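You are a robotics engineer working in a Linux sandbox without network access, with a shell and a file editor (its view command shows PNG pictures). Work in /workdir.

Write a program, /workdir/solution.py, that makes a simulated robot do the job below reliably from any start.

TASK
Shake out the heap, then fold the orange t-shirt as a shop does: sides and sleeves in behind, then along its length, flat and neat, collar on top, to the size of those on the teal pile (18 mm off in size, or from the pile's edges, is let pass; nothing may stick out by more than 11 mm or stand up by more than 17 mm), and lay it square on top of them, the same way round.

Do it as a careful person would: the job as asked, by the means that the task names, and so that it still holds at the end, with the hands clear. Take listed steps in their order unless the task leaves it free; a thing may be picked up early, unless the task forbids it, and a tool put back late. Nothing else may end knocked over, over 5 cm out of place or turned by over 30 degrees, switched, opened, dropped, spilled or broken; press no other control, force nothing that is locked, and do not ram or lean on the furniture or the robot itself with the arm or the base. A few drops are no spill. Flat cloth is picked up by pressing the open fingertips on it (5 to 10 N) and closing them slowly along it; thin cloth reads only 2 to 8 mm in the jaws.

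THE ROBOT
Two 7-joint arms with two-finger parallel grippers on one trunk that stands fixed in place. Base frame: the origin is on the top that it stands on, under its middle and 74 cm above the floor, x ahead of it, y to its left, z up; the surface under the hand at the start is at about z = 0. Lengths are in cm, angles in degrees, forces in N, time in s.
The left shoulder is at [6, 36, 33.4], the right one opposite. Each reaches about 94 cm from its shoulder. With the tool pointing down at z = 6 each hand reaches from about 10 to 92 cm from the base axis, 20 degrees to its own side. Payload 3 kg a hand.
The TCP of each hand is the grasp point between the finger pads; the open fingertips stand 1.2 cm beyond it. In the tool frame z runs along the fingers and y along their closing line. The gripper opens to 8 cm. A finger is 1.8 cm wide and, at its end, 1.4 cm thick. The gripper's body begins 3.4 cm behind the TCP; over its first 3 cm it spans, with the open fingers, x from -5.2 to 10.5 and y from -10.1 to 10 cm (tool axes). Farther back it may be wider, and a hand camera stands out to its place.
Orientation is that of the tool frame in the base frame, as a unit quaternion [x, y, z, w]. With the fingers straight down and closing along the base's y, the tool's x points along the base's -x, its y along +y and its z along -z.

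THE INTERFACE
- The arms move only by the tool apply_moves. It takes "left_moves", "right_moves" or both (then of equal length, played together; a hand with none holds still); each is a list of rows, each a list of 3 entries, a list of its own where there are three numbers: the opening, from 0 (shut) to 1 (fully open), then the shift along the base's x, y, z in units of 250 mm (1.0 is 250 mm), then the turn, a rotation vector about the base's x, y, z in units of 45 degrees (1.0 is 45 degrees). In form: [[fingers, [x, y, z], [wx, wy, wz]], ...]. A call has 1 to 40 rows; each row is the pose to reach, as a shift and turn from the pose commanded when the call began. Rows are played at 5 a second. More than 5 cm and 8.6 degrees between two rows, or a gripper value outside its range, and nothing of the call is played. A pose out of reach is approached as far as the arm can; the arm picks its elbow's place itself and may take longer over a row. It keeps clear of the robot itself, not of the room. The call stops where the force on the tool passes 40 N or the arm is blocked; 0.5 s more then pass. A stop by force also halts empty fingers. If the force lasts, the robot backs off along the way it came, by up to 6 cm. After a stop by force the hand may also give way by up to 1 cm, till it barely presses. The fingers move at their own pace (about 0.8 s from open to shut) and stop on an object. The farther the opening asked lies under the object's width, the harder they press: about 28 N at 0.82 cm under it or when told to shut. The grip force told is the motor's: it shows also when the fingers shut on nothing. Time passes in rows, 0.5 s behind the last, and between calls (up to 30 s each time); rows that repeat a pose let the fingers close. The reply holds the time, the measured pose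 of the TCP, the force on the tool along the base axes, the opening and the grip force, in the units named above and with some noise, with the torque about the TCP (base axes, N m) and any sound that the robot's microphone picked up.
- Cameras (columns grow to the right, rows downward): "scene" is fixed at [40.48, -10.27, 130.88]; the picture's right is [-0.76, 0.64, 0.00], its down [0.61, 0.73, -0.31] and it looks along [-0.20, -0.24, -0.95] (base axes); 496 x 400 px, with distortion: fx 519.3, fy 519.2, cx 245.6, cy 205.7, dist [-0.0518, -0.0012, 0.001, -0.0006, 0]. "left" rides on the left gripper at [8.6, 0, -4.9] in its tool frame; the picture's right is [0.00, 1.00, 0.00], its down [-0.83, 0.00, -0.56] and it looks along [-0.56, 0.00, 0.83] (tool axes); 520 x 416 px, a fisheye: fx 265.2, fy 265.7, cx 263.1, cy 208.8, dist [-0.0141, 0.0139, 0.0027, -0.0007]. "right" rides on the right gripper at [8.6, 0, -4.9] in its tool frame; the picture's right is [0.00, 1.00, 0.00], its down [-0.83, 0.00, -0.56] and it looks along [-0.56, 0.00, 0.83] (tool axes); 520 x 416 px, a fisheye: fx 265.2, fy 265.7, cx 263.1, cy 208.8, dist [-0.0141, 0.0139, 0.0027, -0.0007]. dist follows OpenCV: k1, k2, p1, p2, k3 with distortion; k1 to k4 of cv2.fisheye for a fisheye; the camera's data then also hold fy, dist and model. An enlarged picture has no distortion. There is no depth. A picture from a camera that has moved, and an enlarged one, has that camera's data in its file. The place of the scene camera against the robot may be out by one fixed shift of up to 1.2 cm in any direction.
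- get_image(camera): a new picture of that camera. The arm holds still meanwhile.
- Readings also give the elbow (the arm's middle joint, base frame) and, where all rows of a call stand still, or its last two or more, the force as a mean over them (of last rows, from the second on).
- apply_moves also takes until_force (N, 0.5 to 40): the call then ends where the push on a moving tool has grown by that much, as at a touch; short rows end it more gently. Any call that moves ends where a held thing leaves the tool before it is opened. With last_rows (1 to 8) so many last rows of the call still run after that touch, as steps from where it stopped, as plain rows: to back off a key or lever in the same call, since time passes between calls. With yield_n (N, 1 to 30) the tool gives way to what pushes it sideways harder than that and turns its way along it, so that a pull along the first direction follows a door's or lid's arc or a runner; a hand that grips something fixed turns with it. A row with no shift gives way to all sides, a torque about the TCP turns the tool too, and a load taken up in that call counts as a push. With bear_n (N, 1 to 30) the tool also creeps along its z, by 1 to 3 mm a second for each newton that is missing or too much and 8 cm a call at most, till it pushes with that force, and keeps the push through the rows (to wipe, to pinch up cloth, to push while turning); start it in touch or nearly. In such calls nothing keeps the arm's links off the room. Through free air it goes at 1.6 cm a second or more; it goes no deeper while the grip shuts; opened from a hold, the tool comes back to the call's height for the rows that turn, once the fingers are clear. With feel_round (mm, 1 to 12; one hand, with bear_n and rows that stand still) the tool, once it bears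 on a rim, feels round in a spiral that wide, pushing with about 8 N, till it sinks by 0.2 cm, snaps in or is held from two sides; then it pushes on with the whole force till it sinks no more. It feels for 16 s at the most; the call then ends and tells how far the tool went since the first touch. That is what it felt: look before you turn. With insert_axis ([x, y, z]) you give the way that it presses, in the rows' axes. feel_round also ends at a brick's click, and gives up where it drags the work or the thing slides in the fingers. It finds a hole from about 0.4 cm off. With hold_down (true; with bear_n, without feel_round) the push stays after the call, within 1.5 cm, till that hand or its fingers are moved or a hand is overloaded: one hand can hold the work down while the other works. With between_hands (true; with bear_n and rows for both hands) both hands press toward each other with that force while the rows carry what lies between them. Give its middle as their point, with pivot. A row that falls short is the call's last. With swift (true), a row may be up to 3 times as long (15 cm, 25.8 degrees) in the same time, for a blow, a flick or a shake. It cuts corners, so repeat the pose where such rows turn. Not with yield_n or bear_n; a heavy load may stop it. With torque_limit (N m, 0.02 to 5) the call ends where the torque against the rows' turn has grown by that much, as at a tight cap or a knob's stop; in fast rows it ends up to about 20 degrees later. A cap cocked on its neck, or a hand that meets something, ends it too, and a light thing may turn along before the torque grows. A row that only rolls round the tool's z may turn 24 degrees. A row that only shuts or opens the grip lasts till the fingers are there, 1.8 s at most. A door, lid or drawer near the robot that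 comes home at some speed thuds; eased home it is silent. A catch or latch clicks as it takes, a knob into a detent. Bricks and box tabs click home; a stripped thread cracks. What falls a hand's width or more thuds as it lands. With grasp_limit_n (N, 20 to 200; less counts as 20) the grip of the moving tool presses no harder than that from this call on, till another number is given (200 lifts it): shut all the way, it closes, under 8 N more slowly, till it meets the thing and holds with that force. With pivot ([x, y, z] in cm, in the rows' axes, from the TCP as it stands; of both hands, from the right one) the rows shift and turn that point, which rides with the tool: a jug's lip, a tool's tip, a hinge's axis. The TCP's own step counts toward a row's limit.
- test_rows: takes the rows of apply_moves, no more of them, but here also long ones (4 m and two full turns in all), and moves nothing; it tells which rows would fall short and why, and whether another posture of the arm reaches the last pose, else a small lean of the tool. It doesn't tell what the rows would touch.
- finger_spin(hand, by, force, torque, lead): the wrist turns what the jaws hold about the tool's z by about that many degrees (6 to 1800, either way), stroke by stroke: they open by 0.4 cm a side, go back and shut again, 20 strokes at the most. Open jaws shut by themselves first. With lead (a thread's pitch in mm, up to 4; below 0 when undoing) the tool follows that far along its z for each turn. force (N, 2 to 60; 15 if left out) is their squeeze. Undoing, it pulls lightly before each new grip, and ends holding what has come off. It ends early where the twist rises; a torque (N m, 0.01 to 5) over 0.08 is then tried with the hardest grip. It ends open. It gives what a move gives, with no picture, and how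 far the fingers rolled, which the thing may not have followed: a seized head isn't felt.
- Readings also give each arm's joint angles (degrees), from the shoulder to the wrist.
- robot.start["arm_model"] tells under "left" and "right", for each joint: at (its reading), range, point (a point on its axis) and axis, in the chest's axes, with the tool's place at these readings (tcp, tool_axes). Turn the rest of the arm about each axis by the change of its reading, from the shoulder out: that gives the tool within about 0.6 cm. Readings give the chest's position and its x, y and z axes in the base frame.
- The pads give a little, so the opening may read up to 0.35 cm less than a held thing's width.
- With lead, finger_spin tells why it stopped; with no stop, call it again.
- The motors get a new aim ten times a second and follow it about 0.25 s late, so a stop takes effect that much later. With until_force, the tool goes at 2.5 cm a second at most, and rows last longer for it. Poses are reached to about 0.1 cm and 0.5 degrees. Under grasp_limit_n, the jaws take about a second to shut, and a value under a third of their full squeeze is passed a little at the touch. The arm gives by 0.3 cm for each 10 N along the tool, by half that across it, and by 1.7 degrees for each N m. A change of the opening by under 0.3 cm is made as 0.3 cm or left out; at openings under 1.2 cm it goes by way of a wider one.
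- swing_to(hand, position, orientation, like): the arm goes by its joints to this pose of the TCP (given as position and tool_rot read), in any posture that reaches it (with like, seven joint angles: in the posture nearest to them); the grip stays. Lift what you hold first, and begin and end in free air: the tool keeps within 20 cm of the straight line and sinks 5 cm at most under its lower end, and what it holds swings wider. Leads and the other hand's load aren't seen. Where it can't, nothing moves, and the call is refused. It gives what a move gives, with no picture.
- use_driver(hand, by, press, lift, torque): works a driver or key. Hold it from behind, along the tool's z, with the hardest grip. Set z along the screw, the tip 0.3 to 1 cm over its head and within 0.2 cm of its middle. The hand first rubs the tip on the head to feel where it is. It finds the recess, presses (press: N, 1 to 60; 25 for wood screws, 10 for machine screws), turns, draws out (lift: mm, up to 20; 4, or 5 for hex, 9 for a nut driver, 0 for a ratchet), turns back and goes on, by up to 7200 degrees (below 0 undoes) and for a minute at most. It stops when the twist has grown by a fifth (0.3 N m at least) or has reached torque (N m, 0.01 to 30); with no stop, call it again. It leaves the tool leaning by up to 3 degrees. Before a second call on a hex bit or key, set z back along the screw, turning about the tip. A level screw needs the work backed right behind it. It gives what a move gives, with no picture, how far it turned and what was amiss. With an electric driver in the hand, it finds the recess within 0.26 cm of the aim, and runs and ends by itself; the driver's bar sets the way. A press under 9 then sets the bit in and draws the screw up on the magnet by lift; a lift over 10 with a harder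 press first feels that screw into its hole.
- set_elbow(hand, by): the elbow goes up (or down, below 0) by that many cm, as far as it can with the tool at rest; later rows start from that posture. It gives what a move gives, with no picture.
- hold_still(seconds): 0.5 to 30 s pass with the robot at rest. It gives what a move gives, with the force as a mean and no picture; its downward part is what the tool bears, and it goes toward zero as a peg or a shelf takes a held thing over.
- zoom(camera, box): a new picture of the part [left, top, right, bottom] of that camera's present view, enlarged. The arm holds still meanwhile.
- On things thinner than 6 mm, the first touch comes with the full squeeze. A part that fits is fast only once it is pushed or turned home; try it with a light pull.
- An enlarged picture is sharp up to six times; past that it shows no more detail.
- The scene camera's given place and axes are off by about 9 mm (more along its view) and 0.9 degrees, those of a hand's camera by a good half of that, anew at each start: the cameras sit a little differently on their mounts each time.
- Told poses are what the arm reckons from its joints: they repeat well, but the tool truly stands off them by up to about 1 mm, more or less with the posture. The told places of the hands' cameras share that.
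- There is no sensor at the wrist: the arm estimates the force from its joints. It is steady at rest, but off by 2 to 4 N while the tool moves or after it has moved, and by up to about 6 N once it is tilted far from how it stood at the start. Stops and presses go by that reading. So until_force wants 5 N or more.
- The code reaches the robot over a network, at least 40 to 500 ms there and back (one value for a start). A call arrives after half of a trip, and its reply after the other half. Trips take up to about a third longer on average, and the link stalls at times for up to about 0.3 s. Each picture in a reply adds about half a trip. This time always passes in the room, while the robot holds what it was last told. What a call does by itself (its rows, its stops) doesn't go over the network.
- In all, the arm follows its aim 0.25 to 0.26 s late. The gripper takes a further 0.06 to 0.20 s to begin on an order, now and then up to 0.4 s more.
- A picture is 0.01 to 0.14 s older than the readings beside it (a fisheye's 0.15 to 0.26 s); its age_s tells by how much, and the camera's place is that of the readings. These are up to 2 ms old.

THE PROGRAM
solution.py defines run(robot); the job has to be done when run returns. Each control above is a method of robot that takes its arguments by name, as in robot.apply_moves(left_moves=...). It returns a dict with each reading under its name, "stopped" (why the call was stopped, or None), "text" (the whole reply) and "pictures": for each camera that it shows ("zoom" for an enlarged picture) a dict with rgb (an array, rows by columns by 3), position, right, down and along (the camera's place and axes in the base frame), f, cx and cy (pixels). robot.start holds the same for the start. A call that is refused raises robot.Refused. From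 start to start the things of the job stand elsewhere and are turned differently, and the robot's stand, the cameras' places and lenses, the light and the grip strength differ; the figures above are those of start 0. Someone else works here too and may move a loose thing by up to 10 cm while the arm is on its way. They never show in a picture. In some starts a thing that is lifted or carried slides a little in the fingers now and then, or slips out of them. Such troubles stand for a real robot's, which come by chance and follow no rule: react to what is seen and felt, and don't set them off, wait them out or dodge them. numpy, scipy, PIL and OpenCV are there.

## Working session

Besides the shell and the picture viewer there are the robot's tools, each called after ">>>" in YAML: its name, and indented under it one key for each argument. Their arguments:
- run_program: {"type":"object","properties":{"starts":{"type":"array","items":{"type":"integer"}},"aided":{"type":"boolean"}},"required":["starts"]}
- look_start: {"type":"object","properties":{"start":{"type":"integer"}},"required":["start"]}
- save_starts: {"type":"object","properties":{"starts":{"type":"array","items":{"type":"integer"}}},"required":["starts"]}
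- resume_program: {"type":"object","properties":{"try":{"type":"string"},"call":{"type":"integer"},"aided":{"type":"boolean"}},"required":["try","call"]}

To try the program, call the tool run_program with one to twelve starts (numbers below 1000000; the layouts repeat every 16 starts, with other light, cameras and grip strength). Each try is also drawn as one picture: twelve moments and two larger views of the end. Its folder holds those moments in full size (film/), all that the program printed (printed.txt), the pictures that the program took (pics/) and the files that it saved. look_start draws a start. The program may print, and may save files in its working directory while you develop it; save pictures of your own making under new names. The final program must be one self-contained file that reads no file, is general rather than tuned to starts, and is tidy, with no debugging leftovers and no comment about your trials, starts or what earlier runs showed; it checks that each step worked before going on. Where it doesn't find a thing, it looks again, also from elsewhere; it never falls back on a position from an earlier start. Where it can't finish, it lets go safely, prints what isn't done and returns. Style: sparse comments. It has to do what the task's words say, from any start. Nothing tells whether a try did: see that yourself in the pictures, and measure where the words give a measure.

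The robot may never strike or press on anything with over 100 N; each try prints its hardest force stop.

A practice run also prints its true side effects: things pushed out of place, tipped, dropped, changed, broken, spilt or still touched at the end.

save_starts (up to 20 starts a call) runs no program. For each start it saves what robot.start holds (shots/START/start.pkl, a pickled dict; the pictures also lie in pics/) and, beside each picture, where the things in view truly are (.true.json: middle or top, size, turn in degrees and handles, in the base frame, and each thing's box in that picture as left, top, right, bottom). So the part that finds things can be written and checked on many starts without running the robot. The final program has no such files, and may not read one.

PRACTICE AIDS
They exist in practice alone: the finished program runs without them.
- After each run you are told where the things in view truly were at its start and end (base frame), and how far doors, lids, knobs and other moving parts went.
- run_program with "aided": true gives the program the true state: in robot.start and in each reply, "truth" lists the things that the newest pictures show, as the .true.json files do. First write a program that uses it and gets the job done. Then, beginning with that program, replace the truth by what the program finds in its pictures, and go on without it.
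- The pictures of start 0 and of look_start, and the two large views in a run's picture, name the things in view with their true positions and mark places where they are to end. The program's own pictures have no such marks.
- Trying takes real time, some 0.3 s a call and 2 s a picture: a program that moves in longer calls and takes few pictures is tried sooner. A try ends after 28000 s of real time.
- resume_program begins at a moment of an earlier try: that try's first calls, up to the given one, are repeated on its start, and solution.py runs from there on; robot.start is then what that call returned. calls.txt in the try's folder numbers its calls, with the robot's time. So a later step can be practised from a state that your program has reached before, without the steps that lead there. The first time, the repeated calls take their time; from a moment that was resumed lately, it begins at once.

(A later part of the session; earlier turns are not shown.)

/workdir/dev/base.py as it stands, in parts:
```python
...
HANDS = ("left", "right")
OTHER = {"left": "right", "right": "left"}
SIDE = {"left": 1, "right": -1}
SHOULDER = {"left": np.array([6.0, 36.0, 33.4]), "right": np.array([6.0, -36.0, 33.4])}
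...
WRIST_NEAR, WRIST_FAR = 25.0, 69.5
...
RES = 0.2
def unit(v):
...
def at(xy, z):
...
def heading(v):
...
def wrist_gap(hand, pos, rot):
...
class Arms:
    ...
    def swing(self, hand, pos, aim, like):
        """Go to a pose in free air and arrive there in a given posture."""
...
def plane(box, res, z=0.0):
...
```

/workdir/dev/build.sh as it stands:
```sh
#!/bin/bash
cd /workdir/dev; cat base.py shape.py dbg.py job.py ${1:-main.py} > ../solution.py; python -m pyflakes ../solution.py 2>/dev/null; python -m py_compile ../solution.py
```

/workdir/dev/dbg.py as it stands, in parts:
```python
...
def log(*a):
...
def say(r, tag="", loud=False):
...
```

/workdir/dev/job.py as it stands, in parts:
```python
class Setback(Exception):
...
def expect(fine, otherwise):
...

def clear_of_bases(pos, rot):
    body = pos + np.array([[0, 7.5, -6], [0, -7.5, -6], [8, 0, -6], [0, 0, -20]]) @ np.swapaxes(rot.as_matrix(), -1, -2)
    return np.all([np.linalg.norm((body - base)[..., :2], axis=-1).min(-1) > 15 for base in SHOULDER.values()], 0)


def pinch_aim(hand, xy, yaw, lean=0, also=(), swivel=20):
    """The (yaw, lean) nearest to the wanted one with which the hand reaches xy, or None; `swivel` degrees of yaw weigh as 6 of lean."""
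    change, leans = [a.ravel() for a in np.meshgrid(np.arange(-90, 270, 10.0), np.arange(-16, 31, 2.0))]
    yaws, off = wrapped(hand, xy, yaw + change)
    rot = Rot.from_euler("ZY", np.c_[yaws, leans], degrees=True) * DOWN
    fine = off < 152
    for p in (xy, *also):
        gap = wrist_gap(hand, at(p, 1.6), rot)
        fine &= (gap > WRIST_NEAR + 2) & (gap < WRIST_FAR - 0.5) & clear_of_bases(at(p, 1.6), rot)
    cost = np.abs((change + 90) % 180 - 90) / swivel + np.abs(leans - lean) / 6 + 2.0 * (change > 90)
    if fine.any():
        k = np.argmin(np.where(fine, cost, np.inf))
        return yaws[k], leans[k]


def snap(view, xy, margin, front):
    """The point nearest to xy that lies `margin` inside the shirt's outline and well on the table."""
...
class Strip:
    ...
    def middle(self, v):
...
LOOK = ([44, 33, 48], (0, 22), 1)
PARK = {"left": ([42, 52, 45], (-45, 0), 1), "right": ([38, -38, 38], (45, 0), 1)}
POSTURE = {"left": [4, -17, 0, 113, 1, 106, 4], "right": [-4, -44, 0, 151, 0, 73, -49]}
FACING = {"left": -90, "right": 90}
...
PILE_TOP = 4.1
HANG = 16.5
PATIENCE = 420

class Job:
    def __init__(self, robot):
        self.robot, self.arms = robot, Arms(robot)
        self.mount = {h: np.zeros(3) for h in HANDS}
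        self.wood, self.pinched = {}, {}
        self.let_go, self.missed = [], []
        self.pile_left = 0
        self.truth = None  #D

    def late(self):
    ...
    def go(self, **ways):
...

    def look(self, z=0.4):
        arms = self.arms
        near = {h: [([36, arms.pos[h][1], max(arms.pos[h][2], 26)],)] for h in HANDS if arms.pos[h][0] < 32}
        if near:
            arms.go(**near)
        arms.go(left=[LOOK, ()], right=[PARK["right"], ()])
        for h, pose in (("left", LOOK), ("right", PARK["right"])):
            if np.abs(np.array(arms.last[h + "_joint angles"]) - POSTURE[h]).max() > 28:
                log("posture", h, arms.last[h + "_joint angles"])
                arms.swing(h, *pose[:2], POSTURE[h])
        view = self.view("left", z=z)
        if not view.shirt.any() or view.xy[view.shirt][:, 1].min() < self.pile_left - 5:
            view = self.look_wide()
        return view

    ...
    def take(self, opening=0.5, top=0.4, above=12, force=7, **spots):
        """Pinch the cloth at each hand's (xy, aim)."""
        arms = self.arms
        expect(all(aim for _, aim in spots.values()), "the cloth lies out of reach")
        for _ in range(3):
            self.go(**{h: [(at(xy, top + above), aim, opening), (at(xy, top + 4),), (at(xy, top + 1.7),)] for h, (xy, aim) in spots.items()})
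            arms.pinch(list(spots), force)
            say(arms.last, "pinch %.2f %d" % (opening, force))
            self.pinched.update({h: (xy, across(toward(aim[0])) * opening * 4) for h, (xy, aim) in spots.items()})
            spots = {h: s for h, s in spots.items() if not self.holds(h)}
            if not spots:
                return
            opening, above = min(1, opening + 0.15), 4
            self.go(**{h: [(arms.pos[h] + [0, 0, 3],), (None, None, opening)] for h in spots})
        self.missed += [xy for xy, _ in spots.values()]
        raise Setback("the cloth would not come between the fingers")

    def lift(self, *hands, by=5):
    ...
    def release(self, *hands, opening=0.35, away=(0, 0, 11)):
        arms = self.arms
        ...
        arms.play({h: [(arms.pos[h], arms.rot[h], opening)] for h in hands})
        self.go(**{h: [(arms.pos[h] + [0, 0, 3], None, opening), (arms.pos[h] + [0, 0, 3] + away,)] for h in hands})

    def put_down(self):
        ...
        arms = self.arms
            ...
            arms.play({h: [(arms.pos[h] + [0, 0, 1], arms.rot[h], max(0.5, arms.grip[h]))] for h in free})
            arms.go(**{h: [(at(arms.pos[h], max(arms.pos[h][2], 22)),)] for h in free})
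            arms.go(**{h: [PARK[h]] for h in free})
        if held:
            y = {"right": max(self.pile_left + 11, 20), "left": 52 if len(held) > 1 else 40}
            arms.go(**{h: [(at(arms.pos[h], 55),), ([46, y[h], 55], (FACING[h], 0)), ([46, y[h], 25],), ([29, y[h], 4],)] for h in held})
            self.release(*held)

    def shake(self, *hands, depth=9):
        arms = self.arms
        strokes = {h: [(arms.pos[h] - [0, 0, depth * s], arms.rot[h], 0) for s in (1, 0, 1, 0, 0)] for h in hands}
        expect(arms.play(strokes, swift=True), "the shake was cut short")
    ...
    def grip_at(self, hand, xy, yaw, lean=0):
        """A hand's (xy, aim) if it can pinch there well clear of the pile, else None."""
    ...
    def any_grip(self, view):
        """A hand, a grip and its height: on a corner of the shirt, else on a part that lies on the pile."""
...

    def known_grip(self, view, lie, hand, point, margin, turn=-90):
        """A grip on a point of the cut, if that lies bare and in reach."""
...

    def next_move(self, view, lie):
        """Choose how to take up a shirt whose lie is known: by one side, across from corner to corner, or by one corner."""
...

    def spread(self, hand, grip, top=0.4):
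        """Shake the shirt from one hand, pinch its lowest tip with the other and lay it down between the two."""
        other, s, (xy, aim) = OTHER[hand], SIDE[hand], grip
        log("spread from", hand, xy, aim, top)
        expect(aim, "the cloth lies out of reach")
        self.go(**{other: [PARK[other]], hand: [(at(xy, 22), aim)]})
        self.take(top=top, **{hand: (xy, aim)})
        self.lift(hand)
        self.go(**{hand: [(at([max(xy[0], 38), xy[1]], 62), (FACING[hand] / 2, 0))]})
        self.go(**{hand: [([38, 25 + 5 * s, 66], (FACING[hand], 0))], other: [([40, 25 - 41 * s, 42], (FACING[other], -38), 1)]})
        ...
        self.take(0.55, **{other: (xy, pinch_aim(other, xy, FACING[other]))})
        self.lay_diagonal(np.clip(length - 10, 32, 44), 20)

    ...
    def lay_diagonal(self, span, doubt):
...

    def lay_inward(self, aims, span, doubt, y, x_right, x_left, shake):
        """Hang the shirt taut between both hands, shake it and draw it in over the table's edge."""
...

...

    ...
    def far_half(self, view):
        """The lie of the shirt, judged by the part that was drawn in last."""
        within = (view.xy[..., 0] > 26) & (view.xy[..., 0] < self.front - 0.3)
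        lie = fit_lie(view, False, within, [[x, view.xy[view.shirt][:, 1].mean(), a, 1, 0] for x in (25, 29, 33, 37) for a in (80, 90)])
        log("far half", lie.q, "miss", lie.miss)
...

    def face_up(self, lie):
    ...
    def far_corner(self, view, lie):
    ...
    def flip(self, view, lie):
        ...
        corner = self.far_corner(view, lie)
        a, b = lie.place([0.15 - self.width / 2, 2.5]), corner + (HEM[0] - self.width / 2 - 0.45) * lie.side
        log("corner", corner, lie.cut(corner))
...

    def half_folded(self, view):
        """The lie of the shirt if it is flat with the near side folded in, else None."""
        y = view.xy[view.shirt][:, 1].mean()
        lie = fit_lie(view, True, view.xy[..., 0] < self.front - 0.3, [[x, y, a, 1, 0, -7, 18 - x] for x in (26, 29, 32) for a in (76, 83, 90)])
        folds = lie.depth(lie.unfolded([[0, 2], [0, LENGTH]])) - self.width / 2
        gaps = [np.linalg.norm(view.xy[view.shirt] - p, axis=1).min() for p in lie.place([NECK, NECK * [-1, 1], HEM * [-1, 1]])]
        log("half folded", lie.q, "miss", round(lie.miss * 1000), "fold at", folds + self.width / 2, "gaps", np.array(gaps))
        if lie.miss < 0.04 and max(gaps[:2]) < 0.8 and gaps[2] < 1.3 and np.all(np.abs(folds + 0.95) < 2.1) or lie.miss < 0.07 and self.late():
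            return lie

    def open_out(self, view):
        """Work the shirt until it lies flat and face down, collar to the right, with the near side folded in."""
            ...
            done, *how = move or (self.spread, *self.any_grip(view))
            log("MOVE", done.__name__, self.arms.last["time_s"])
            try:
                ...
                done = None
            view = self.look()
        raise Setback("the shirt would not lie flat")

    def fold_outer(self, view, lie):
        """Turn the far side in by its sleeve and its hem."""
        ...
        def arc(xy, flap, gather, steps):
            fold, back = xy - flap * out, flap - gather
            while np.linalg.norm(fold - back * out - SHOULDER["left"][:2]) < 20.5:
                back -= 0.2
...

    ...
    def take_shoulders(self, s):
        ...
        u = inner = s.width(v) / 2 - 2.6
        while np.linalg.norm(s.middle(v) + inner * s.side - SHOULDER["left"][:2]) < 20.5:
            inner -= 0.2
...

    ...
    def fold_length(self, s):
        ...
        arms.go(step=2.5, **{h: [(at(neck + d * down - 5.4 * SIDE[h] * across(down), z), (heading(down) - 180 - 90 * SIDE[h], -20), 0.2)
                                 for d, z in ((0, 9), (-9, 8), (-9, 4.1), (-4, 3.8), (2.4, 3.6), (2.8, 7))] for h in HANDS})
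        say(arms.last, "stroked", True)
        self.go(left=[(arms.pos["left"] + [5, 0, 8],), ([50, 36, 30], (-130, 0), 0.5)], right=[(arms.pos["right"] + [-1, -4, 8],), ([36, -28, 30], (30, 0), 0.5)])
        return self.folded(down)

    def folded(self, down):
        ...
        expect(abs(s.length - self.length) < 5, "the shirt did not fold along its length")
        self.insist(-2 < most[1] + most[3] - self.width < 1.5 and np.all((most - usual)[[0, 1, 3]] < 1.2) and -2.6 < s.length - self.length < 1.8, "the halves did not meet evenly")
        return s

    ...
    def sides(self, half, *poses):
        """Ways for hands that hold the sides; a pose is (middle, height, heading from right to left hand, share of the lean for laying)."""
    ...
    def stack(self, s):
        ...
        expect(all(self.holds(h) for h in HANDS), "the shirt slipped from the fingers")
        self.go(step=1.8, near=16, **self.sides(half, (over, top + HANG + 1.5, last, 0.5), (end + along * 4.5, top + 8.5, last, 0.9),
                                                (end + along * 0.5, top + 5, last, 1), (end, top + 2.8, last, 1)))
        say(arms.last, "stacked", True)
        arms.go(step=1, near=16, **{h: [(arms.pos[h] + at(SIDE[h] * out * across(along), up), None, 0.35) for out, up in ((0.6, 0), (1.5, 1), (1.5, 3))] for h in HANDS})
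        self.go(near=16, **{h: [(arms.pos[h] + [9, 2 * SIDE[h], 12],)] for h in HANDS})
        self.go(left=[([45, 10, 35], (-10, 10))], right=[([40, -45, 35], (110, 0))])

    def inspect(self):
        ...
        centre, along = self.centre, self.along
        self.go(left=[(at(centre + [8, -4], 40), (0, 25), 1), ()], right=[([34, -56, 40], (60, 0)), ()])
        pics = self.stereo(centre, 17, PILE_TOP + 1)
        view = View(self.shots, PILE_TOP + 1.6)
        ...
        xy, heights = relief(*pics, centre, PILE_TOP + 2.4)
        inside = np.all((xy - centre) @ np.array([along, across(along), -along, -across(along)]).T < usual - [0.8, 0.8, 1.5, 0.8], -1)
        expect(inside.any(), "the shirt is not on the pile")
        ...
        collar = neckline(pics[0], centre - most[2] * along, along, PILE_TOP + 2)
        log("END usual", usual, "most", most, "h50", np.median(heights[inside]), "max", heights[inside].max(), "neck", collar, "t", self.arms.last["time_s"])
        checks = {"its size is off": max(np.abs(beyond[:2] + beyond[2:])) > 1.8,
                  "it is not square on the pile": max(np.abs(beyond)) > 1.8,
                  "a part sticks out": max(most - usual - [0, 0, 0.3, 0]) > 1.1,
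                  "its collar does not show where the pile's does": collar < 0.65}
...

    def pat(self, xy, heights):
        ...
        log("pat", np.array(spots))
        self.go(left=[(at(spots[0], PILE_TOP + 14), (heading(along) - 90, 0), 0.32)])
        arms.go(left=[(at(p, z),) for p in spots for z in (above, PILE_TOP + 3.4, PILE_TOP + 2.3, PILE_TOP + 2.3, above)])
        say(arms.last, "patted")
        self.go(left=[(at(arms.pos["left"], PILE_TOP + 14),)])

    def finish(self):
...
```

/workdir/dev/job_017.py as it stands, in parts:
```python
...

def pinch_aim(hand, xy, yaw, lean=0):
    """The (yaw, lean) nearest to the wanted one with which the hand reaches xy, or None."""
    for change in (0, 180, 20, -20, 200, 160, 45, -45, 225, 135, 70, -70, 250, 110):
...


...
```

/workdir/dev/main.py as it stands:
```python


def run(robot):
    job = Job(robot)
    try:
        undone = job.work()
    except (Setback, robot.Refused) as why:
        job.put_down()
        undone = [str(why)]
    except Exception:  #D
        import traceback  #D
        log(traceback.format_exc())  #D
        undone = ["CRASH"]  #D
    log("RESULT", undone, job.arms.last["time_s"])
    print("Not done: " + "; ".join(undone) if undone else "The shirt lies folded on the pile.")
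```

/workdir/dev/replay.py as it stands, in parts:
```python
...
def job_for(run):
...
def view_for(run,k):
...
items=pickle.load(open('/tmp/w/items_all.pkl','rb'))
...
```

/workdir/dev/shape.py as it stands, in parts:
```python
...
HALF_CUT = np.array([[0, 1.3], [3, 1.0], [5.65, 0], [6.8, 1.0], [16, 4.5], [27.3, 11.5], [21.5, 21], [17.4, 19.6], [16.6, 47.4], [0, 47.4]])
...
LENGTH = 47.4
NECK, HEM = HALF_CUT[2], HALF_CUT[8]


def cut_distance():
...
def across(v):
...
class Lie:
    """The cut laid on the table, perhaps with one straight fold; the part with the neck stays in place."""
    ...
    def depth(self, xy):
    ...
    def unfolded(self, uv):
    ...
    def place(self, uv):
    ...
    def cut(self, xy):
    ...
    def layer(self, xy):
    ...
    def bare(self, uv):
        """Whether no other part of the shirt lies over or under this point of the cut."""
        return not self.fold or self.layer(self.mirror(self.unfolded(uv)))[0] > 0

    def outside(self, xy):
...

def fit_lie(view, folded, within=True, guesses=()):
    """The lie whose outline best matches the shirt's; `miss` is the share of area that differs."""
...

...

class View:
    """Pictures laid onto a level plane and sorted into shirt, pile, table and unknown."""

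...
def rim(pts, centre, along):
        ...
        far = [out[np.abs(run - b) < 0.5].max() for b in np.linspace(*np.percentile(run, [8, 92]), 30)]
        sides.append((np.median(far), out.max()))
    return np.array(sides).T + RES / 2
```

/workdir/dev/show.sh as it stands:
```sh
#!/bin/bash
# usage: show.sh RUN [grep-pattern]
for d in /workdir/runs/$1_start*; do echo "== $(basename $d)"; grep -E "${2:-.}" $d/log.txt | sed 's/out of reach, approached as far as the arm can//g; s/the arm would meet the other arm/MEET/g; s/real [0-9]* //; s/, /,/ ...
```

```bash
cd /workdir; dev/show.sh 043 'half folded|strip|END' 130 | grep -v == ; dev/show.sh 045 'half folded|strip' 130; cat dev/dry_head.py | tail -5; cat dev/dry2.py
```

```text
half folded [26.2,36.5,83.1,1.0,0.0,-5.1,-9.4] miss 0.02 fold at [8.8,10.1]
strip 21.68 22.38 length 48.4 heading 83.82 ends [25.4,12.4] [30.6,60.5]
half folded [26.3,36.6,85.3,1.0,-0.0,-6.1,-10.2] miss 0.02 fold at [10.3,10.1]
strip 20.74 22.02 length 49.13 heading 82.73 ends [24.0,12.3] [30.2,61.1]
half folded [25.2,37.0,84.5,1.0,-0.0,-4.9,-9.8] miss 0.03 fold at [9.2,10.4]
strip 21.16 21.36 length 48.96 heading 83.8 ends [23.8,12.7] [29.1,61.4]
half folded [25.2,38.0,85.9,1.0,-0.0,-6.6,-8.8] miss 0.04 fold at [9.3,8.2]
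strip 21.56 20.4 length 47.6 heading 82.68 ends [24.2,14.5] [30.3,61.7]
half folded [26.3,39.0,84.8,1.0,-0.0,-2.6,-10.2] miss 0.03 fold at [9.0,11.5]
strip 20.62 21.18 length 48.9 heading 85.81 ends [25.1,14.9] [28.7,63.7]
half folded [27.1,35.7,83.7,1.0,0.0,-4.9,-10.8] miss 0.03 fold at [10.6,11.1]
strip 21.97 21.0 length 46.42 heading 83.48 ends [24.8,13.4] [30.1,59.5]
half folded [25.2,36.5,85.5,1.0,0.0,-5.1,-10.0] miss 0.02 fold at [10.3,9.7]
strip 19.88 22.63 length 48.88 heading 82.75 ends [23.1,12.5] [29.3,61.0]
half folded [25.8,37.0,84.9,1.0,-0.0,-4.0,-10.3] miss 0.01 fold at [9.9,10.8]
strip 20.57 19.57 length 49.44 heading 85.05 ends [24.1,12.6] [28.4,61.9]
half folded [25.6,36.5,86.2,1.0,-0.0,-4.4,-10.0] miss 0.02 fold at [9.9,10.1]
strip 21.39 21.3 length 48.71 heading 84.86 ends [24.6,12.4] [29.0,60.9]
half folded [26.7,36.5,82.8,1.0,-0.0,-6.6,-10.7] miss 0.02 fold at [10.3,11.1]
strip 19.61 20.51 length 48.79 heading 81.9 ends [23.1,12.5] [30.0,60.8]
== 045_start43
== 045_start44
half folded [25.7,37.1,85.0,1.0,-0.0,-6.4,-9.5] miss 19 fold at [10.0,8.9] gaps [0.0,0.1,0.0]
strip 20.33 19.28 length 49.5 heading 84.17 ends [23.9,13.0] [28.9,62.3] bulge 0.63
== 045_start45
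half folded [25.4,36.7,84.7,1.0,0.0,-3.8,-9.7] miss 15 fold at [9.3,10.1] gaps [0.1,0.1,0.1]
strip 19.88 18.59 length 49.09 heading 86.28 ends [24.0,12.3] [27.1,61.3] bulge 0.15
== 045_start46
half folded [26.9,36.9,83.9,1.0,0.0,-7.3,-10.3] miss 15 fold at [10.8,9.7] gaps [0.2,0.1,0.1]
strip 20.31 19.82 length 49.01 heading 82.74 ends [23.8,13.4] [30.0,62.0] bulge 0.48
== 045_start48
half folded [24.7,36.5,84.3,1.0,-0.0,-4.8,-8.9] miss 24 fold at [8.1,9.7] gaps [0.3,0.1,0.1]
half folded [23.9,37.2,86.1,1.0,-0.0,-5.3,-8.0] miss 35 fold at [8.2,7.7] gaps [0.4,0.0,0.5]
half folded [23.3,37.7,84.4,1.0,-0.0,-6.0,-7.0] miss 40 fold at [6.9,7.1] gaps [0.5,0.1,0.6]
half folded [24.4,37.4,82.9,1.0,-0.0,-5.5,-7.8] miss 51 fold at [6.8,8.9] gaps [0.5,0.1,0.6]
strip 20.14 18.36 length 48.09 heading 84.37 ends [24.4,13.1] [29.2,61.0] bulge 0.93
== 045_start49
half folded [26.4,37.4,82.8,1.0,0.0,-6.4,-9.8] miss 15 fold at [9.7,9.9] gaps [0.6,0.1,0.1]
strip 20.84 20.0 length 48.83 heading 83.72 ends [24.3,13.5] [29.7,62.0] bulge 0.15
== 045_start50
half folded [27.4,37.2,86.4,1.0,0.0,-4.3,-10.8] miss 17 fold at [11.1,10.5] gaps [0.2,0.1,0.0]
strip 18.98 19.18 length 49.0 heading 86.32 ends [25.5,13.2] [28.6,62.1] bulge 0.35
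== 045_start51
half folded [25.9,36.6,87.1,1.0,-0.0,-4.0,-9.5] miss 25 fold at [9.4,9.6] gaps [0.3,0.0,0.1]
strip 21.24 18.67 length 48.09 heading 86.85 ends [25.4,12.7] [28.0,60.7] bulge 0.39
== 045_start52
half folded [26.0,36.3,86.5,1.0,0.0,-5.9,-10.2] miss 20 fold at [11.2,9.1] gaps [1.5,0.1,0.4]
half folded [24.4,37.3,85.8,1.0,-0.0,-6.0,-9.0] miss 15 fold at [9.7,8.3] gaps [0.1,0.1,0.1]
half folded [25.4,37.1,83.3,1.0,-0.0,-6.6,-9.6] miss 22 fold at [9.5,9.8] gaps [0.2,0.1,0.1]
strip 20.57 18.97 length 48.92 heading 83.7 ends [23.2,13.1] [28.6,61.8] bulge 0.51
== 045_start53
half folded [25.1,37.4,86.4,1.0,-0.0,-6.7,-9.3] miss 10 fold at [10.3,8.1] gaps [0.1,0.1,0.2]
half folded [24.3,36.3,87.7,1.0,-0.0,-5.2,-8.7] miss 43 fold at [9.4,8.0] gaps [0.3,0.1,0.8]
half folded [23.4,37.1,88.2,1.0,-0.0,-3.9,-8.1] miss 49 fold at [8.4,7.8] gaps [0.3,0.1,1.4]
strip 21.27 18.76 length 48.0 heading 86.0 ends [24.1,13.2] [27.4,61.0] bulge 0.4
== 045_start54
half folded [25.6,37.0,81.6,1.0,-0.0,-7.6,-10.1] miss 24 fold at [9.7,10.5] gaps [0.4,0.1,0.1]
strip 20.72 18.96 length 49.35 heading 83.13 ends [22.9,12.8] [28.8,61.8] bulge 0.45
== 045_start57
half folded [24.2,37.8,79.5,1.0,0.0,-6.1,-8.8] miss 22 fold at [7.3,10.4] gaps [0.1,0.9,0.3]
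half folded [24.8,37.0,82.7,1.0,-0.0,-4.2,-9.1] miss 21 fold at [7.9,10.4] gaps [0.5,0.0,0.9]
half folded [26.1,38.0,85.0,1.0,0.0,-5.4,-9.6] miss 17 fold at [9.8,9.4] gaps [0.1,0.1,0.3]
strip 20.5 19.19 length 49.45 heading 85.15 ends [24.6,14.0] [28.8,63.3] bulge 0.58
    job.holds = lambda h: job.arms.grip[h] == 0
    def pinch(hands, force): job.arms.play({h: [(job.arms.pos[h], job.arms.rot[h], 0)] for h in hands})
    job.arms.pinch = pinch
    t = job.tighten
    job.tighten = lambda most: t(most * 0.45)


def run(robot):
    job = Job(robot); pretend(job)
    k = layout(robot)
    inset = {13: (1.2, 1.2), 9: (1.2, 1.2), 15: (1.2, 0.5), 6: (0.5, 1.2)}[k]
    job.lower_edges = {"left": (np.array([48.0 - inset[0], 20]), toward(90)), "right": (np.array([28. + inset[1], 20]), toward(90))}
    try:
        job.survey()
        job.look = job.look
        job.CUR[0] = "fold_outer"
        s = Strip(job.look(0.9), LEFTWARD)
        job.stack(job.fold_length(s))
        log(job.finish())
    except Exception:
        import traceback
        log(traceback.format_exc())
```

```bash
cd /workdir/dev; cp shape.py shape_051.py; python - <<'E'
s=open('job.py').read()
def rep(a,b,n=1):
    global s
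    assert s.count(a)==n,(s.count(a),a)
    s=s.replace(a,b)

# reach
rep('''def clear_of_bases(pos, rot):
    body = pos + np.array([[0, 7.5, -6], [0, -7.5, -6], [8, 0, -6], [0, 0, -20]]) @ np.swapaxes(rot.as_matrix(), -1, -2)
    return np.all([np.linalg.norm((body - base)[..., :2], axis=-1).min(-1) > 15 for base in SHOULDER.values()], 0)
''','''def across_reach(hand, xy):
    """Whether a hand keeps far enough from the other arm's base here."""
    return np.linalg.norm(xy - SHOULDER[OTHER[hand]][:2]) >= 20.5


def clear_of_bases(pos, rot):
    body = pos + np.array([[0, 7.5, -6], [0, -7.5, -6], [8, 0, -6], [0, 0, -20]]) @ np.swapaxes(rot.as_matrix(), -1, -2)
    return np.all([np.linalg.norm((body - base)[..., :2], axis=-1).min(-1) > 15 for base in SHOULDER.values()], 0)
''')
rep('''def pinch_aim(hand, xy, yaw, lean=0, also=(), swivel=20):
    """The (yaw, lean) nearest to the wanted one with which the hand reaches xy, or None; `swivel` degrees of yaw weigh as 6 of lean."""''',
'''def pinch_aim(hand, xy, yaw, lean=0):
    """The (yaw, lean) nearest to the wanted one with which the hand reaches xy, or None."""''')
rep('''    fine = off < 152
    for p in (xy, *also):
        gap = wrist_gap(hand, at(p, 1.6), rot)
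        fine &= (gap > WRIST_NEAR + 2) & (gap < WRIST_FAR - 0.5) & clear_of_bases(at(p, 1.6), rot)
    cost = np.abs((change + 90) % 180 - 90) / swivel + np.abs(leans - lean) / 6 + 2.0 * (change > 90)
    if fine.any():''','''    gap = wrist_gap(hand, at(xy, 1.6), rot)
    fine = (off < 152) & (gap > WRIST_NEAR + 2) & (gap < WRIST_FAR - 0.5) & clear_of_bases(at(xy, 1.6), rot)
    cost = np.abs((change + 90) % 180 - 90) / 20 + np.abs(leans - lean) / 6 + 2.0 * (change > 90)
    if fine.any() and across_reach(hand, xy):''')
rep('''        while np.linalg.norm(s.middle(v) + inner * s.side - SHOULDER["left"][:2]) < 20.5:''','''        while not across_reach("right", s.middle(v) + inner * s.side):''')
rep('''            while np.linalg.norm(fold - back * out - SHOULDER["left"][:2]) < 20.5:''','''            while not across_reach("right", fold - back * out):''')
rep('''PARK = {"left": ([42, 52, 45], (-45, 0), 1)''','''PARK = {"left": ([40, 64, 44], (-45, 0), 1)''')
rep('PATIENCE = 420','PATIENCE = 600')

# postures
rep('''    def look(self, z=0.4):
        arms = self.arms
        near = {h: [([36, arms.pos[h][1], max(arms.pos[h][2], 26)],)] for h in HANDS if arms.pos[h][0] < 32}
        if near:
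            arms.go(**near)
        arms.go(left=[LOOK, ()], right=[PARK["right"], ()])
        for h, pose in (("left", LOOK), ("right", PARK["right"])):
            if np.abs(np.array(arms.last[h + "_joint angles"]) - POSTURE[h]).max() > 28:
                log("posture", h, arms.last[h + "_joint angles"])
                arms.swing(h, *pose[:2], POSTURE[h])
        view''','''    def settle(self, slack=28, **poses):
        """Take the empty hands to poses in free air, with the arms in their usual postures."""
        arms = self.arms
        near = {h: [([36, arms.pos[h][1], max(arms.pos[h][2], 26)],)] for h in poses if arms.pos[h][0] < 32}
        if near:
            arms.go(**near)
        arrived = arms.go(**{h: [pose, ()] for h, pose in poses.items()})
        for h, pose in poses.items():
            if not arrived or np.abs(np.array(arms.last[h + "_joint angles"]) - POSTURE[h]).max() > slack:
                log("posture", h, arms.last[h + "_joint angles"])
                arms.swing(h, *pose[:2], POSTURE[h])

    def look(self, z=0.4):
        self.settle(left=LOOK, right=PARK["right"])
        view''')

rep('''        expect(all(aim for _, aim in spots.values()), "the cloth lies out of reach")
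        for _ in range(3):''','''        self.tried += [xy for xy, _ in spots.values()]
        expect(all(aim for _, aim in spots.values()), "the cloth lies out of reach")
        for _ in range(3):''')
rep('''        self.missed += [xy for xy, _ in spots.values()]
''','')
s=s.replace('self.missed','self.tried')
rep('''        self.go(**{h: [(arms.pos[h] + [0, 0, 3], None, opening), (arms.pos[h] + [0, 0, 3] + away,)] for h in hands})''',
'''        arms.go(**{h: [(arms.pos[h] + [0, 0, 3], None, opening), (arms.pos[h] + [0, 0, 3] + away,)] for h in hands})''')
rep('''            arms.go(**{h: [(at(arms.pos[h], max(arms.pos[h][2], 22)),)] for h in free})
            arms.go(**{h: [PARK[h]] for h in free})
        if held:
            y = {"right": max(self.pile_left + 11, 20), "left": 52 if len(held) > 1 else 40}
            arms.go(**{h: [(at(arms.pos[h], 55),), ([46, y[h], 55], (FACING[h], 0)), ([46, y[h], 25],), ([29, y[h], 4],)] for h in held})
            self.release(*held)''','''            arms.go(**{h: [(at(arms.pos[h], max(arms.pos[h][2], 22)),)] for h in free})
            for h in free:
                arms.go(**{h: [PARK[h]]})
        if held:
            y = {"right": max(self.pile_left + 11, 20), "left": 52 if len(held) > 1 else 40}
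            arms.go(**{h: [(at(arms.pos[h], 55),), ([46, y[h], 55], (FACING[h], 0))] for h in held})
            for _ in range(2):
                if arms.go(**{h: [([46, y[h], 25], (FACING[h], 0)), ([29, y[h], 4],)] for h in held}):
                    break
            self.release(*held)''')

# choice of moves
a=s.index('    def known_grip('); b=s.index('    def spread(')
s=s[:a]+'''    def known_grip(self, view, lie, hand, point, margin=1.3):
        """A grip on a point of the cut, if that is in reach: the right hand's on the upper part, the left hand's on the hem."""
        turn, doubt = {"right": (-90, 3.5), "left": (170, 7.5)}[hand]
        xy = snap(view, lie.place(point), margin, self.front)
        if np.linalg.norm(xy - lie.place(point)) < doubt:
            return self.grip_at(hand, xy, heading(lie.place(point + [0, 0.1]) - lie.place(point)) + turn)

    def by_side(self, view, lie):
        """The move that takes a shoulder and the hem corner below it, if each lies bare or at the end of the fold."""
        for mirror in ([-1, 1], [1, 1]):
            top, low = SHOULDER_GRIP * mirror, HEM_GRIP * mirror
            if all(lie.bare(p) > clear or abs(lie.depth(lie.unfolded(p))) < 6 for p, clear in ((top, 5.5), (low, 3))):
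                right, left = self.known_grip(view, lie, "right", top), self.known_grip(view, lie, "left", low)
                if right and left and left[0][1] > right[0][1] + 12:
                    log("two hands", top, low, right, left)
                    return self.lay_open, right, left

    def by_tip(self, view, lie):
        """The move that takes a bare cuff or hem corner; from there the shirt hangs along its diagonal."""
        for hand, point in (("right", CUFF_GRIP), ("left", HEM_GRIP)):
            for tip in sorted((point, point * [-1, 1]), key=lie.bare, reverse=True):
                if lie.bare(tip) > 0.5 and (grip := self.known_grip(view, lie, hand, tip, 1.6)):
                    log("tip", hand, tip)
                    return self.spread, hand, grip

'''+s[b:]
rep('''        expect(aim, "the cloth lies out of reach")
        self.go(**{other: [PARK[other]], hand: [(at(xy, 22), aim)]})
        self.take(top=top, **{hand: (xy, aim)})
        self.lift(hand)
        self.go(**{hand: [(at([max(xy[0], 38), xy[1]], 62), (FACING[hand] / 2, 0))]})''',
'''        self.go(**{other: [PARK[other]]})
        self.take(top=top, above=21, **{hand: grip})
        self.lift(hand)
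        self.go(**{hand: [([max(xy[0], 38), min(xy[1], 37 + 15 * s), 62], (FACING[hand] / 2, 0))]})''')
rep('''        other, s, (xy, aim) = OTHER[hand], SIDE[hand], grip
        log("spread from", hand, xy, aim, top)''','''        other, s, xy = OTHER[hand], SIDE[hand], grip[0]
        log("spread from", hand, xy, grip[1], top)''')
a=s.index('        self.lay_diagonal(np.clip(length'); b=s.index('    def lay_inward(')
s=s[:a]+'''        span, aims = np.clip(length - 10, 32, 44), {h: (FACING[h], 0) for h in HANDS}
        self.go(**{h: [([40, 27 + span * SIDE[h] / 2, 38], aims[h])] for h in HANDS})
        self.lay_inward(aims, span, 20, max(self.pile_left + 1.5, 11), 16.5, 22, 7)
        self.release(*HANDS, opening=0.5)

'''+s[b:]
rep('(HEM[0] - self.width / 2 - 0.45)','(HEM[0] - self.width / 2 - 0.85)')
rep('''        folds = lie.depth(lie.unfolded([[0, 2], [0, LENGTH]])) - self.width / 2
''','''        top, hem = lie.depth(lie.unfolded([[0, 2], [0, LENGTH]])) - self.width / 2
''')
rep('''"fold at", folds + self.width / 2''','''"fold at", np.array([top, hem]) + self.width / 2''')
rep('''        if lie.miss < 0.04 and max(gaps[:2]) < 0.8 and gaps[2] < 1.3 and np.all(np.abs(folds + 0.95) < 2.1) or lie.miss < 0.07 and self.late():
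            return lie''','''        even = -2.4 < top < 1.5 and -3.6 < hem < 1 and -2.2 < top - hem < 3.6
        if even and lie.miss < 0.033 and max(gaps[:2]) < 0.8 and gaps[2] < 1.3 or lie.miss < 0.045 and self.late():
            return lie''')
a=s.index('    def open_out('); b=s.index('            log("MOVE"')
s=s[:a]+'''    def next_move(self, view, last, fresh):
        """Choose a move and its grips; a shirt that is not `fresh` has been laid out too often and is shaken anew."""
        if last in (self.flip, self.lay_open):
            lie = self.far_half(view)
            if lie.miss < 0.085 and last == self.lay_open and self.face_up(lie):
                return self.flip, view, lie
            if lie.miss < 0.17 and fresh:
                right = self.known_grip(view, lie, "right", SHOULDER_GRIP * [-1, 1])
                left = self.grip_at("left", snap(view, self.far_corner(view, lie), 1.3, self.front), -90)
                if right and left:
                    return self.lay_open, right, left
        if view.area() > 550:
            lie = fit_lie(view, folded_guesses(view))
            log("lie", lie.q, "miss", lie.miss)
            if lie.miss < 0.125 and (move := fresh and self.by_side(view, lie) or self.by_tip(view, lie)):
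                return move
        return self.spread, *self.any_grip(view)

    def open_out(self, view):
        """Work the shirt until it lies flat and face down, collar to the right, with the near side folded in."""
        done, layings = None, 0
        for _ in range(11):
            done, *how = self.next_move(view, done, layings < 4)
            layings = 0 if done == self.spread else layings + 1
'''+s[b:]
rep('''            view = self.look()
        raise Setback("the shirt would not lie flat")''','''            view = self.look()
            if done == self.flip and (lie := self.half_folded(view)):
                return view, lie
        raise Setback("the shirt would not lie flat")''')
rep('''fit_lie(view, False, within, [[x, view.xy[view.shirt][:, 1].mean(), a, 1, 0] for x in (25, 29, 33, 37) for a in (80, 90)])''',
    '''fit_lie(view, [[x, view.xy[view.shirt][:, 1].mean(), a, 1, 0] for x in (25, 29, 33, 37) for a in (80, 90)], within)''')
rep('''fit_lie(view, True, view.xy[..., 0] < self.front - 0.3, [[x, y, a, 1, 0, -7, 18 - x] for x in (26, 29, 32) for a in (76, 83, 90)])''',
    '''fit_lie(view, [[x, y, a, 1, 0, -7, 18 - x] for x in (26, 29, 32) for a in (76, 83, 90)], view.xy[..., 0] < self.front - 0.3)''')

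# stroke and retreats
rep('''for d, z in ((0, 9), (-9, 8), (-9, 4.1),''','''for d, z in ((-9, 8), (-9, 4.1),''')
rep('''        self.go(left=[(arms.pos["left"] + [5, 0, 8],), ([50, 36, 30], (-130, 0), 0.5)], right=[(arms.pos["right"] + [-1, -4, 8],), ([36, -28, 30], (30, 0), 0.5)])
''','''        arms.go(right=[([arms.pos["right"][0], arms.pos["right"][1] - 14, 9],)])
        arms.go(left=[(arms.pos["left"] + [5, 0, 8],), ([50, 36, 30], (-130, 0), 0.5)], right=[(arms.pos["right"] + [0, -8, 8],), ([36, -28, 30], (30, 0), 0.5)])
''')
rep('''        self.go(step=1.8, near=16, **self.sides(half, (over, top + HANG + 1.5, last, 0.5), (end + along * 4.5, top + 8.5, last, 0.9),
                                                (end + along * 0.5, top + 5, last, 1), (end, top + 2.8, last, 1)))
''','''        arms.go(step=1.8, near=16, **self.sides(half, (over, top + HANG + 1.5, last, 0.5), (end + along * 4.5, top + 8.5, last, 0.9),
                                                (end + along * 0.5, top + 5, last, 1), (end, top + 2.8, last, 1)))
        expect(arms.pos["left"][2] < top + 6, "the shirt could not be laid down on the pile")
''')
rep('''        self.go(near=16, **{h: [(arms.pos[h] + [9, 2 * SIDE[h], 12],)] for h in HANDS})
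        self.go(left=[([45, 10, 35], (-10, 10))], right=[([40, -45, 35], (110, 0))])
''','''        arms.go(near=16, **{h: [(arms.pos[h] + [3, SIDE[h], 5],), (arms.pos[h] + [14, 2 * SIDE[h], 12],)] for h in HANDS})
        self.settle(right=([40, -56, 38], (60, 0)), left=([45, 10, 38], (-10, 10)))
''')
rep('''        self.go(left=[(at(centre + [8, -4], 40), (0, 25), 1), ()], right=[([34, -56, 40], (60, 0)), ()])
''','''        self.settle(60, left=(at(centre + [8, -4], 40), (0, 25), 1))
''')
rep('usual - [0.8, 0.8, 1.5, 0.8]','usual - [0.9, 1.1, 1.9, 1.1]')
rep('''max(most - usual - [0, 0, 0.3, 0]) > 1.1''','''max(most - usual) > 1.1''')
rep('''"it is not square on the pile": max(np.abs(beyond)) > 1.8,''','''"it is not square on the pile": max(np.abs(beyond)) > 1.8 or view.pile.sum() * RES**2 > 70,''')
rep('''"neck", collar, "t"''','''"neck", collar, "teal", view.pile.sum() * RES**2, "t"''')
rep('''np.all((most - usual)[[0, 1, 3]] < 1.2)''','''np.all((most - usual)[[0, 1, 3]] < 1.1)''')
rep('''        self.go(left=[(at(spots[0], PILE_TOP + 14), (heading(along) - 90, 0), 0.32)])
        arms.go(left=[(at(p, z),) for p in spots for z in (above, PILE_TOP + 3.4, PILE_TOP + 2.3, PILE_TOP + 2.3, above)])
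        say(arms.last, "patted")
        self.go(left=[(at(arms.pos["left"], PILE_TOP + 14),)])
''','''        if arms.go(left=[(at(spots[0], PILE_TOP + 14), (heading(along) - 90, 0), 0.32)]):
            arms.go(left=[(at(p, z),) for p in spots for z in (above, PILE_TOP + 3.4, PILE_TOP + 2.3, PILE_TOP + 2.3, above)])
            say(arms.last, "patted", True)
            arms.go(left=[(at(arms.pos["left"], PILE_TOP + 14),)])
''')
open('job.py','w').write(s)

s=open('shape.py').read()
rep('''NECK, HEM = HALF_CUT[2], HALF_CUT[8]
''','''NECK, HEM = HALF_CUT[2], HALF_CUT[8]
SHOULDER_GRIP, CUFF_GRIP, HEM_GRIP = np.array([[11.5, 4.1], [25.5, 12.2], [16, 46.8]])
''')
rep('''        """Whether no other part of the shirt lies over or under this point of the cut."""
        return not self.fold or self.layer(self.mirror(self.unfolded(uv)))[0] > 0
''','''        """How far this point of the cut lies from the part on the other side of the fold."""
        return self.layer(self.mirror(self.unfolded(uv)))[0]
''')
a=s.index('def fit_lie('); b=s.index('class View')
s=s[:a]+'''def folded_guesses(view):
    """Rough lies, turned every way, that have their fold on one of the outline's long edges."""
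    pts = view.xy[view.shirt]
    mid = pts.mean(0)
    inner = plane((-28, 28, 0, LENGTH), 2.0)[..., :2].reshape(-1, 2)
    inner = inner[Lie([LENGTH / 2, 0, 0, 1, 0]).layer(inner[:, ::-1]) < 0]
    hull = cv2.approxPolyDP(cv2.convexHull(pts.astype(np.float32)), 1.5, True)[:, 0]
    for a, b in sorted(zip(hull, np.roll(hull, -1, 0)), key=lambda e: -np.linalg.norm(e[0] - e[1]))[:3]:
        t = unit(b - a)
        n = across(t) * np.sign(across(t) @ (mid - a))
        for angle in range(0, 360, 12):
            for gap in range(-6, 22, 4):
                q = np.array([*(a + n * gap), angle, 1, 0, heading(n), -gap])
                q[:2] += t * ((mid - Lie(q).place(inner).mean(0)) @ t)
                if Lie(q).depth(Lie(q).origin) > -3:
                    yield q


def fit_lie(view, guesses, within=True):
    """The lie whose outline best matches the shirt's; `miss` is the share of area that differs."""
    near = ndimage.distance_transform_edt(~view.shirt) * RES < 14
    known = (view.shirt | view.table) & near & within

    def cells(k):
        keep = known[::k, ::k]
        return view.xy[::k, ::k][keep], view.shirt[::k, ::k][keep].astype(float), (k * RES) ** 2

    def errors(q, grid, soft):
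        xy, seen, area = grid
        e = (np.clip(0.5 - Lie(q).outside(xy) / soft, 0, 1) - seen) * np.sqrt(area)
        return np.r_[e, (q[3] - 1) * 120, q[4] * 60]

    def refine(q, grid, soft):
        scale = np.array([1, 1, 3, 0.03, 0.03, 3, 1])[:len(q)]
        r = optimize.least_squares(lambda d: errors(q + (d - 1) * scale, grid, soft), np.ones(len(q)), diff_step=0.03, max_nfev=25)
        return r.cost, q + (r.x - 1) * scale

    coarse, fine = cells(10), cells(3)
    guesses = sorted(np.array(list(guesses), float), key=lambda q: np.sum(errors(q, coarse, 4) ** 2))
    rough = sorted((refine(q, coarse, 4) for q in guesses[:NGUESS]), key=lambda r: r[0])
    unlike = {round(q[2] / 30): q for cost, q in rough[::-1] if cost < 2 * rough[0][0]}
    lie = Lie(min((refine(q, fine, 1.2) for q in unlike.values()), key=lambda r: r[0])[1])
    lie.miss = np.mean((lie.outside(fine[0]) < 0) != (fine[1] > 0)) / np.mean(fine[1])
    return lie


NGUESS = 20
'''+s[b:]
rep('''        sides.append((np.median(far), out.max()))''','''        sides.append((np.percentile(far, 70), out.max()))''')
open('shape.py','w').write(s)
E
./build.sh main.py; cat > /tmp/w/seed.py <<'E'
import sys; sys.path.insert(0,'/workdir/dev')
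from replay import *
for run,q,k in items:
    view,pic=view_for(run,k); j=job_for(run); t=time.process_time()
    l=S.fit_lie(view,S.folded_guesses(view)); t=time.process_time()-t
    m=l.miss<0.125 and (j.by_side(view,l) or j.by_tip(view,l))
    print(run[:3],run[-2:],k,[round(v) for v in q[:3]],'->',np.round(l.q[[0,1,2,5,6]]),round(l.miss,3),'%.1fs'%t, m and (m[0].__name__,[np.round(g[0]).tolist() if not isinstance(g,str) else g for g in m[1:]]))
E
python /tmp/w/seed.py
```

```text
Traceback (most recent call last):
  File "/tmp/w/seed.py", line 6, in <module>
    m=l.miss<0.125 and (j.by_side(view,l) or j.by_tip(view,l))
                        ~~~~~~~~~^^^^^^^^
  File "<string>", line 796, in by_side
  File "<string>", line 789, in known_grip
  File "<string>", line 754, in grip_at
AttributeError: 'Job' object has no attribute 'tried'
```

```bash
cd /workdir; ls; ls dev; cat dev/replay.py; cat /tmp/w/seed.py; cat dev/build.sh; wc -l dev/*.py solution.py
```

```text
__pycache__
dev
pics
runs
shots
solution.py
start0
base.py
build.sh
chk.py
common.py
dbg.py
dry.py
dry2.py
dry_head.py
end.py
exp1.py
exp2.py
fake.py
fast.py
fin.py
grips.py
job.py
job_016.py
job_017.py
job_028.py
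job_036.py
job_043.py
job_045.py
job_048.py
job_051.py
job_old.py
kin.py
lies.py
looks.py
main.py
mk.py
mkdry.sh
mont.py
necks.py
raw.py
relief.py
replay.py
res.py
res45.py
shape.py
shape_043.py
shape_051.py
sheet.py
show.sh
smoke.py
stage.py
strip.py
t1.py
t2.py
t3.py
t4.py
t5.py
t6.py
tails.py
tmp.py
trans.py
var.sh
viz.py
import sys,os,glob,json,pickle,time; sys.path.insert(0,'/workdir/dev'); os.chdir('/tmp/w')
import numpy as np, cv2, types
from viz import loadpic
ns={}; exec(open('/workdir/solution.py').read(),ns); S=types.SimpleNamespace(**ns)
def job_for(run):
    j=object.__new__(S.Job); j.front=52.2; j.missed=[]; j.let_go=[]
    k=int(run.split('start')[1])%16; c=np.array(S.PILE_AT[k]); j.pile=c+np.array([[a,b] for a in range(-11,12,2) for b in range(-11,12,2)]); j.pile_left=c[1]+11
    return j
def view_for(run,k):
    pic=loadpic('/workdir/runs/%s/pics/%03d_left.png'%(run,k)); return S.View([(pic,S.wood_hue(pic))]),pic
items=pickle.load(open('/tmp/w/items_all.pkl','rb'))
if __name__=='__main__':
  for run,q,k in items:
    j=job_for(run); view,pic=view_for(run,k); lie=S.Lie(q)
    o=[]
    for s in (-1,1):
        a,b=np.array([11.5*s,4.1]),np.array([16*s,46.8])
        sa=S.snap(view,lie.place(a),1.3,52.2); sb=S.snap(view,lie.place(b),1.3,52.2)
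        o.append('s%+d a(%d,%d) lay %.1f dep %.1f snap %.1f ok %d | b(%d,%d) lay %.1f dep %.1f snap %.1f ok %d'%(s,*lie.place(a),lie.layer(lie.mirror(lie.unfolded(a)))[0],lie.depth(lie.unfolded(a)),np.linalg.norm(sa-lie.place(a)),bool(j.known_grip(view,lie,'right',a,1.3)),*lie.place(b),lie.layer(lie.mirror(lie.unfolded(b)))[0],lie.depth(lie.unfolded(b)),np.linalg.norm(sb-lie.place(b)),bool(j.known_grip(view,lie,'left',b,1.3,170))))
    print(run[:3],run[-2:],k,[round(v) for v in q[:3]],'  ||  '.join(o))
import sys; sys.path.insert(0,'/workdir/dev')
from replay import *
for run,q,k in items:
    view,pic=view_for(run,k); j=job_for(run); t=time.process_time()
    l=S.fit_lie(view,S.folded_guesses(view)); t=time.process_time()-t
    m=l.miss<0.125 and (j.by_side(view,l) or j.by_tip(view,l))
    print(run[:3],run[-2:],k,[round(v) for v in q[:3]],'->',np.round(l.q[[0,1,2,5,6]]),round(l.miss,3),'%.1fs'%t, m and (m[0].__name__,[np.round(g[0]).tolist() if not isinstance(g,str) else g for g in m[1:]]))
#!/bin/bash
cd /workdir/dev; cat base.py shape.py dbg.py job.py ${1:-main.py} > ../solution.py; python -m pyflakes ../solution.py 2>/dev/null; python -m py_compile ../solution.py
   217 dev/base.py
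    25 dev/chk.py
    23 dev/common.py
    23 dev/dbg.py
    59 dev/dry.py
    17 dev/dry2.py
    44 dev/dry_head.py
    54 dev/end.py
    66 dev/exp1.py
    17 dev/exp2.py
    27 dev/fake.py
    27 dev/fast.py
    23 dev/fin.py
    26 dev/grips.py
   809 dev/job.py
   449 dev/job_016.py
   510 dev/job_017.py
   563 dev/job_028.py
   685 dev/job_036.py
   696 dev/job_043.py
   779 dev/job_045.py
   787 dev/job_048.py
   797 dev/job_051.py
   299 dev/job_old.py
    53 dev/kin.py
    31 dev/lies.py
    15 dev/looks.py
    15 dev/main.py
    50 dev/mk.py
    14 dev/mont.py
    14 dev/necks.py
    10 dev/raw.py
    31 dev/relief.py
    20 dev/replay.py
    42 dev/res.py
    31 dev/res45.py
   191 dev/shape.py
   162 dev/shape_043.py
   194 dev/shape_051.py
    14 dev/sheet.py
    16 dev/smoke.py
    22 dev/stage.py
    22 dev/strip.py
    15 dev/t1.py
    10 dev/t2.py
     8 dev/t3.py
    15 dev/t4.py
    19 dev/t5.py
    31 dev/t6.py
    22 dev/tails.py
    61 dev/tmp.py
    20 dev/trans.py
    33 dev/viz.py
  1255 solution.py
  9458 total
```

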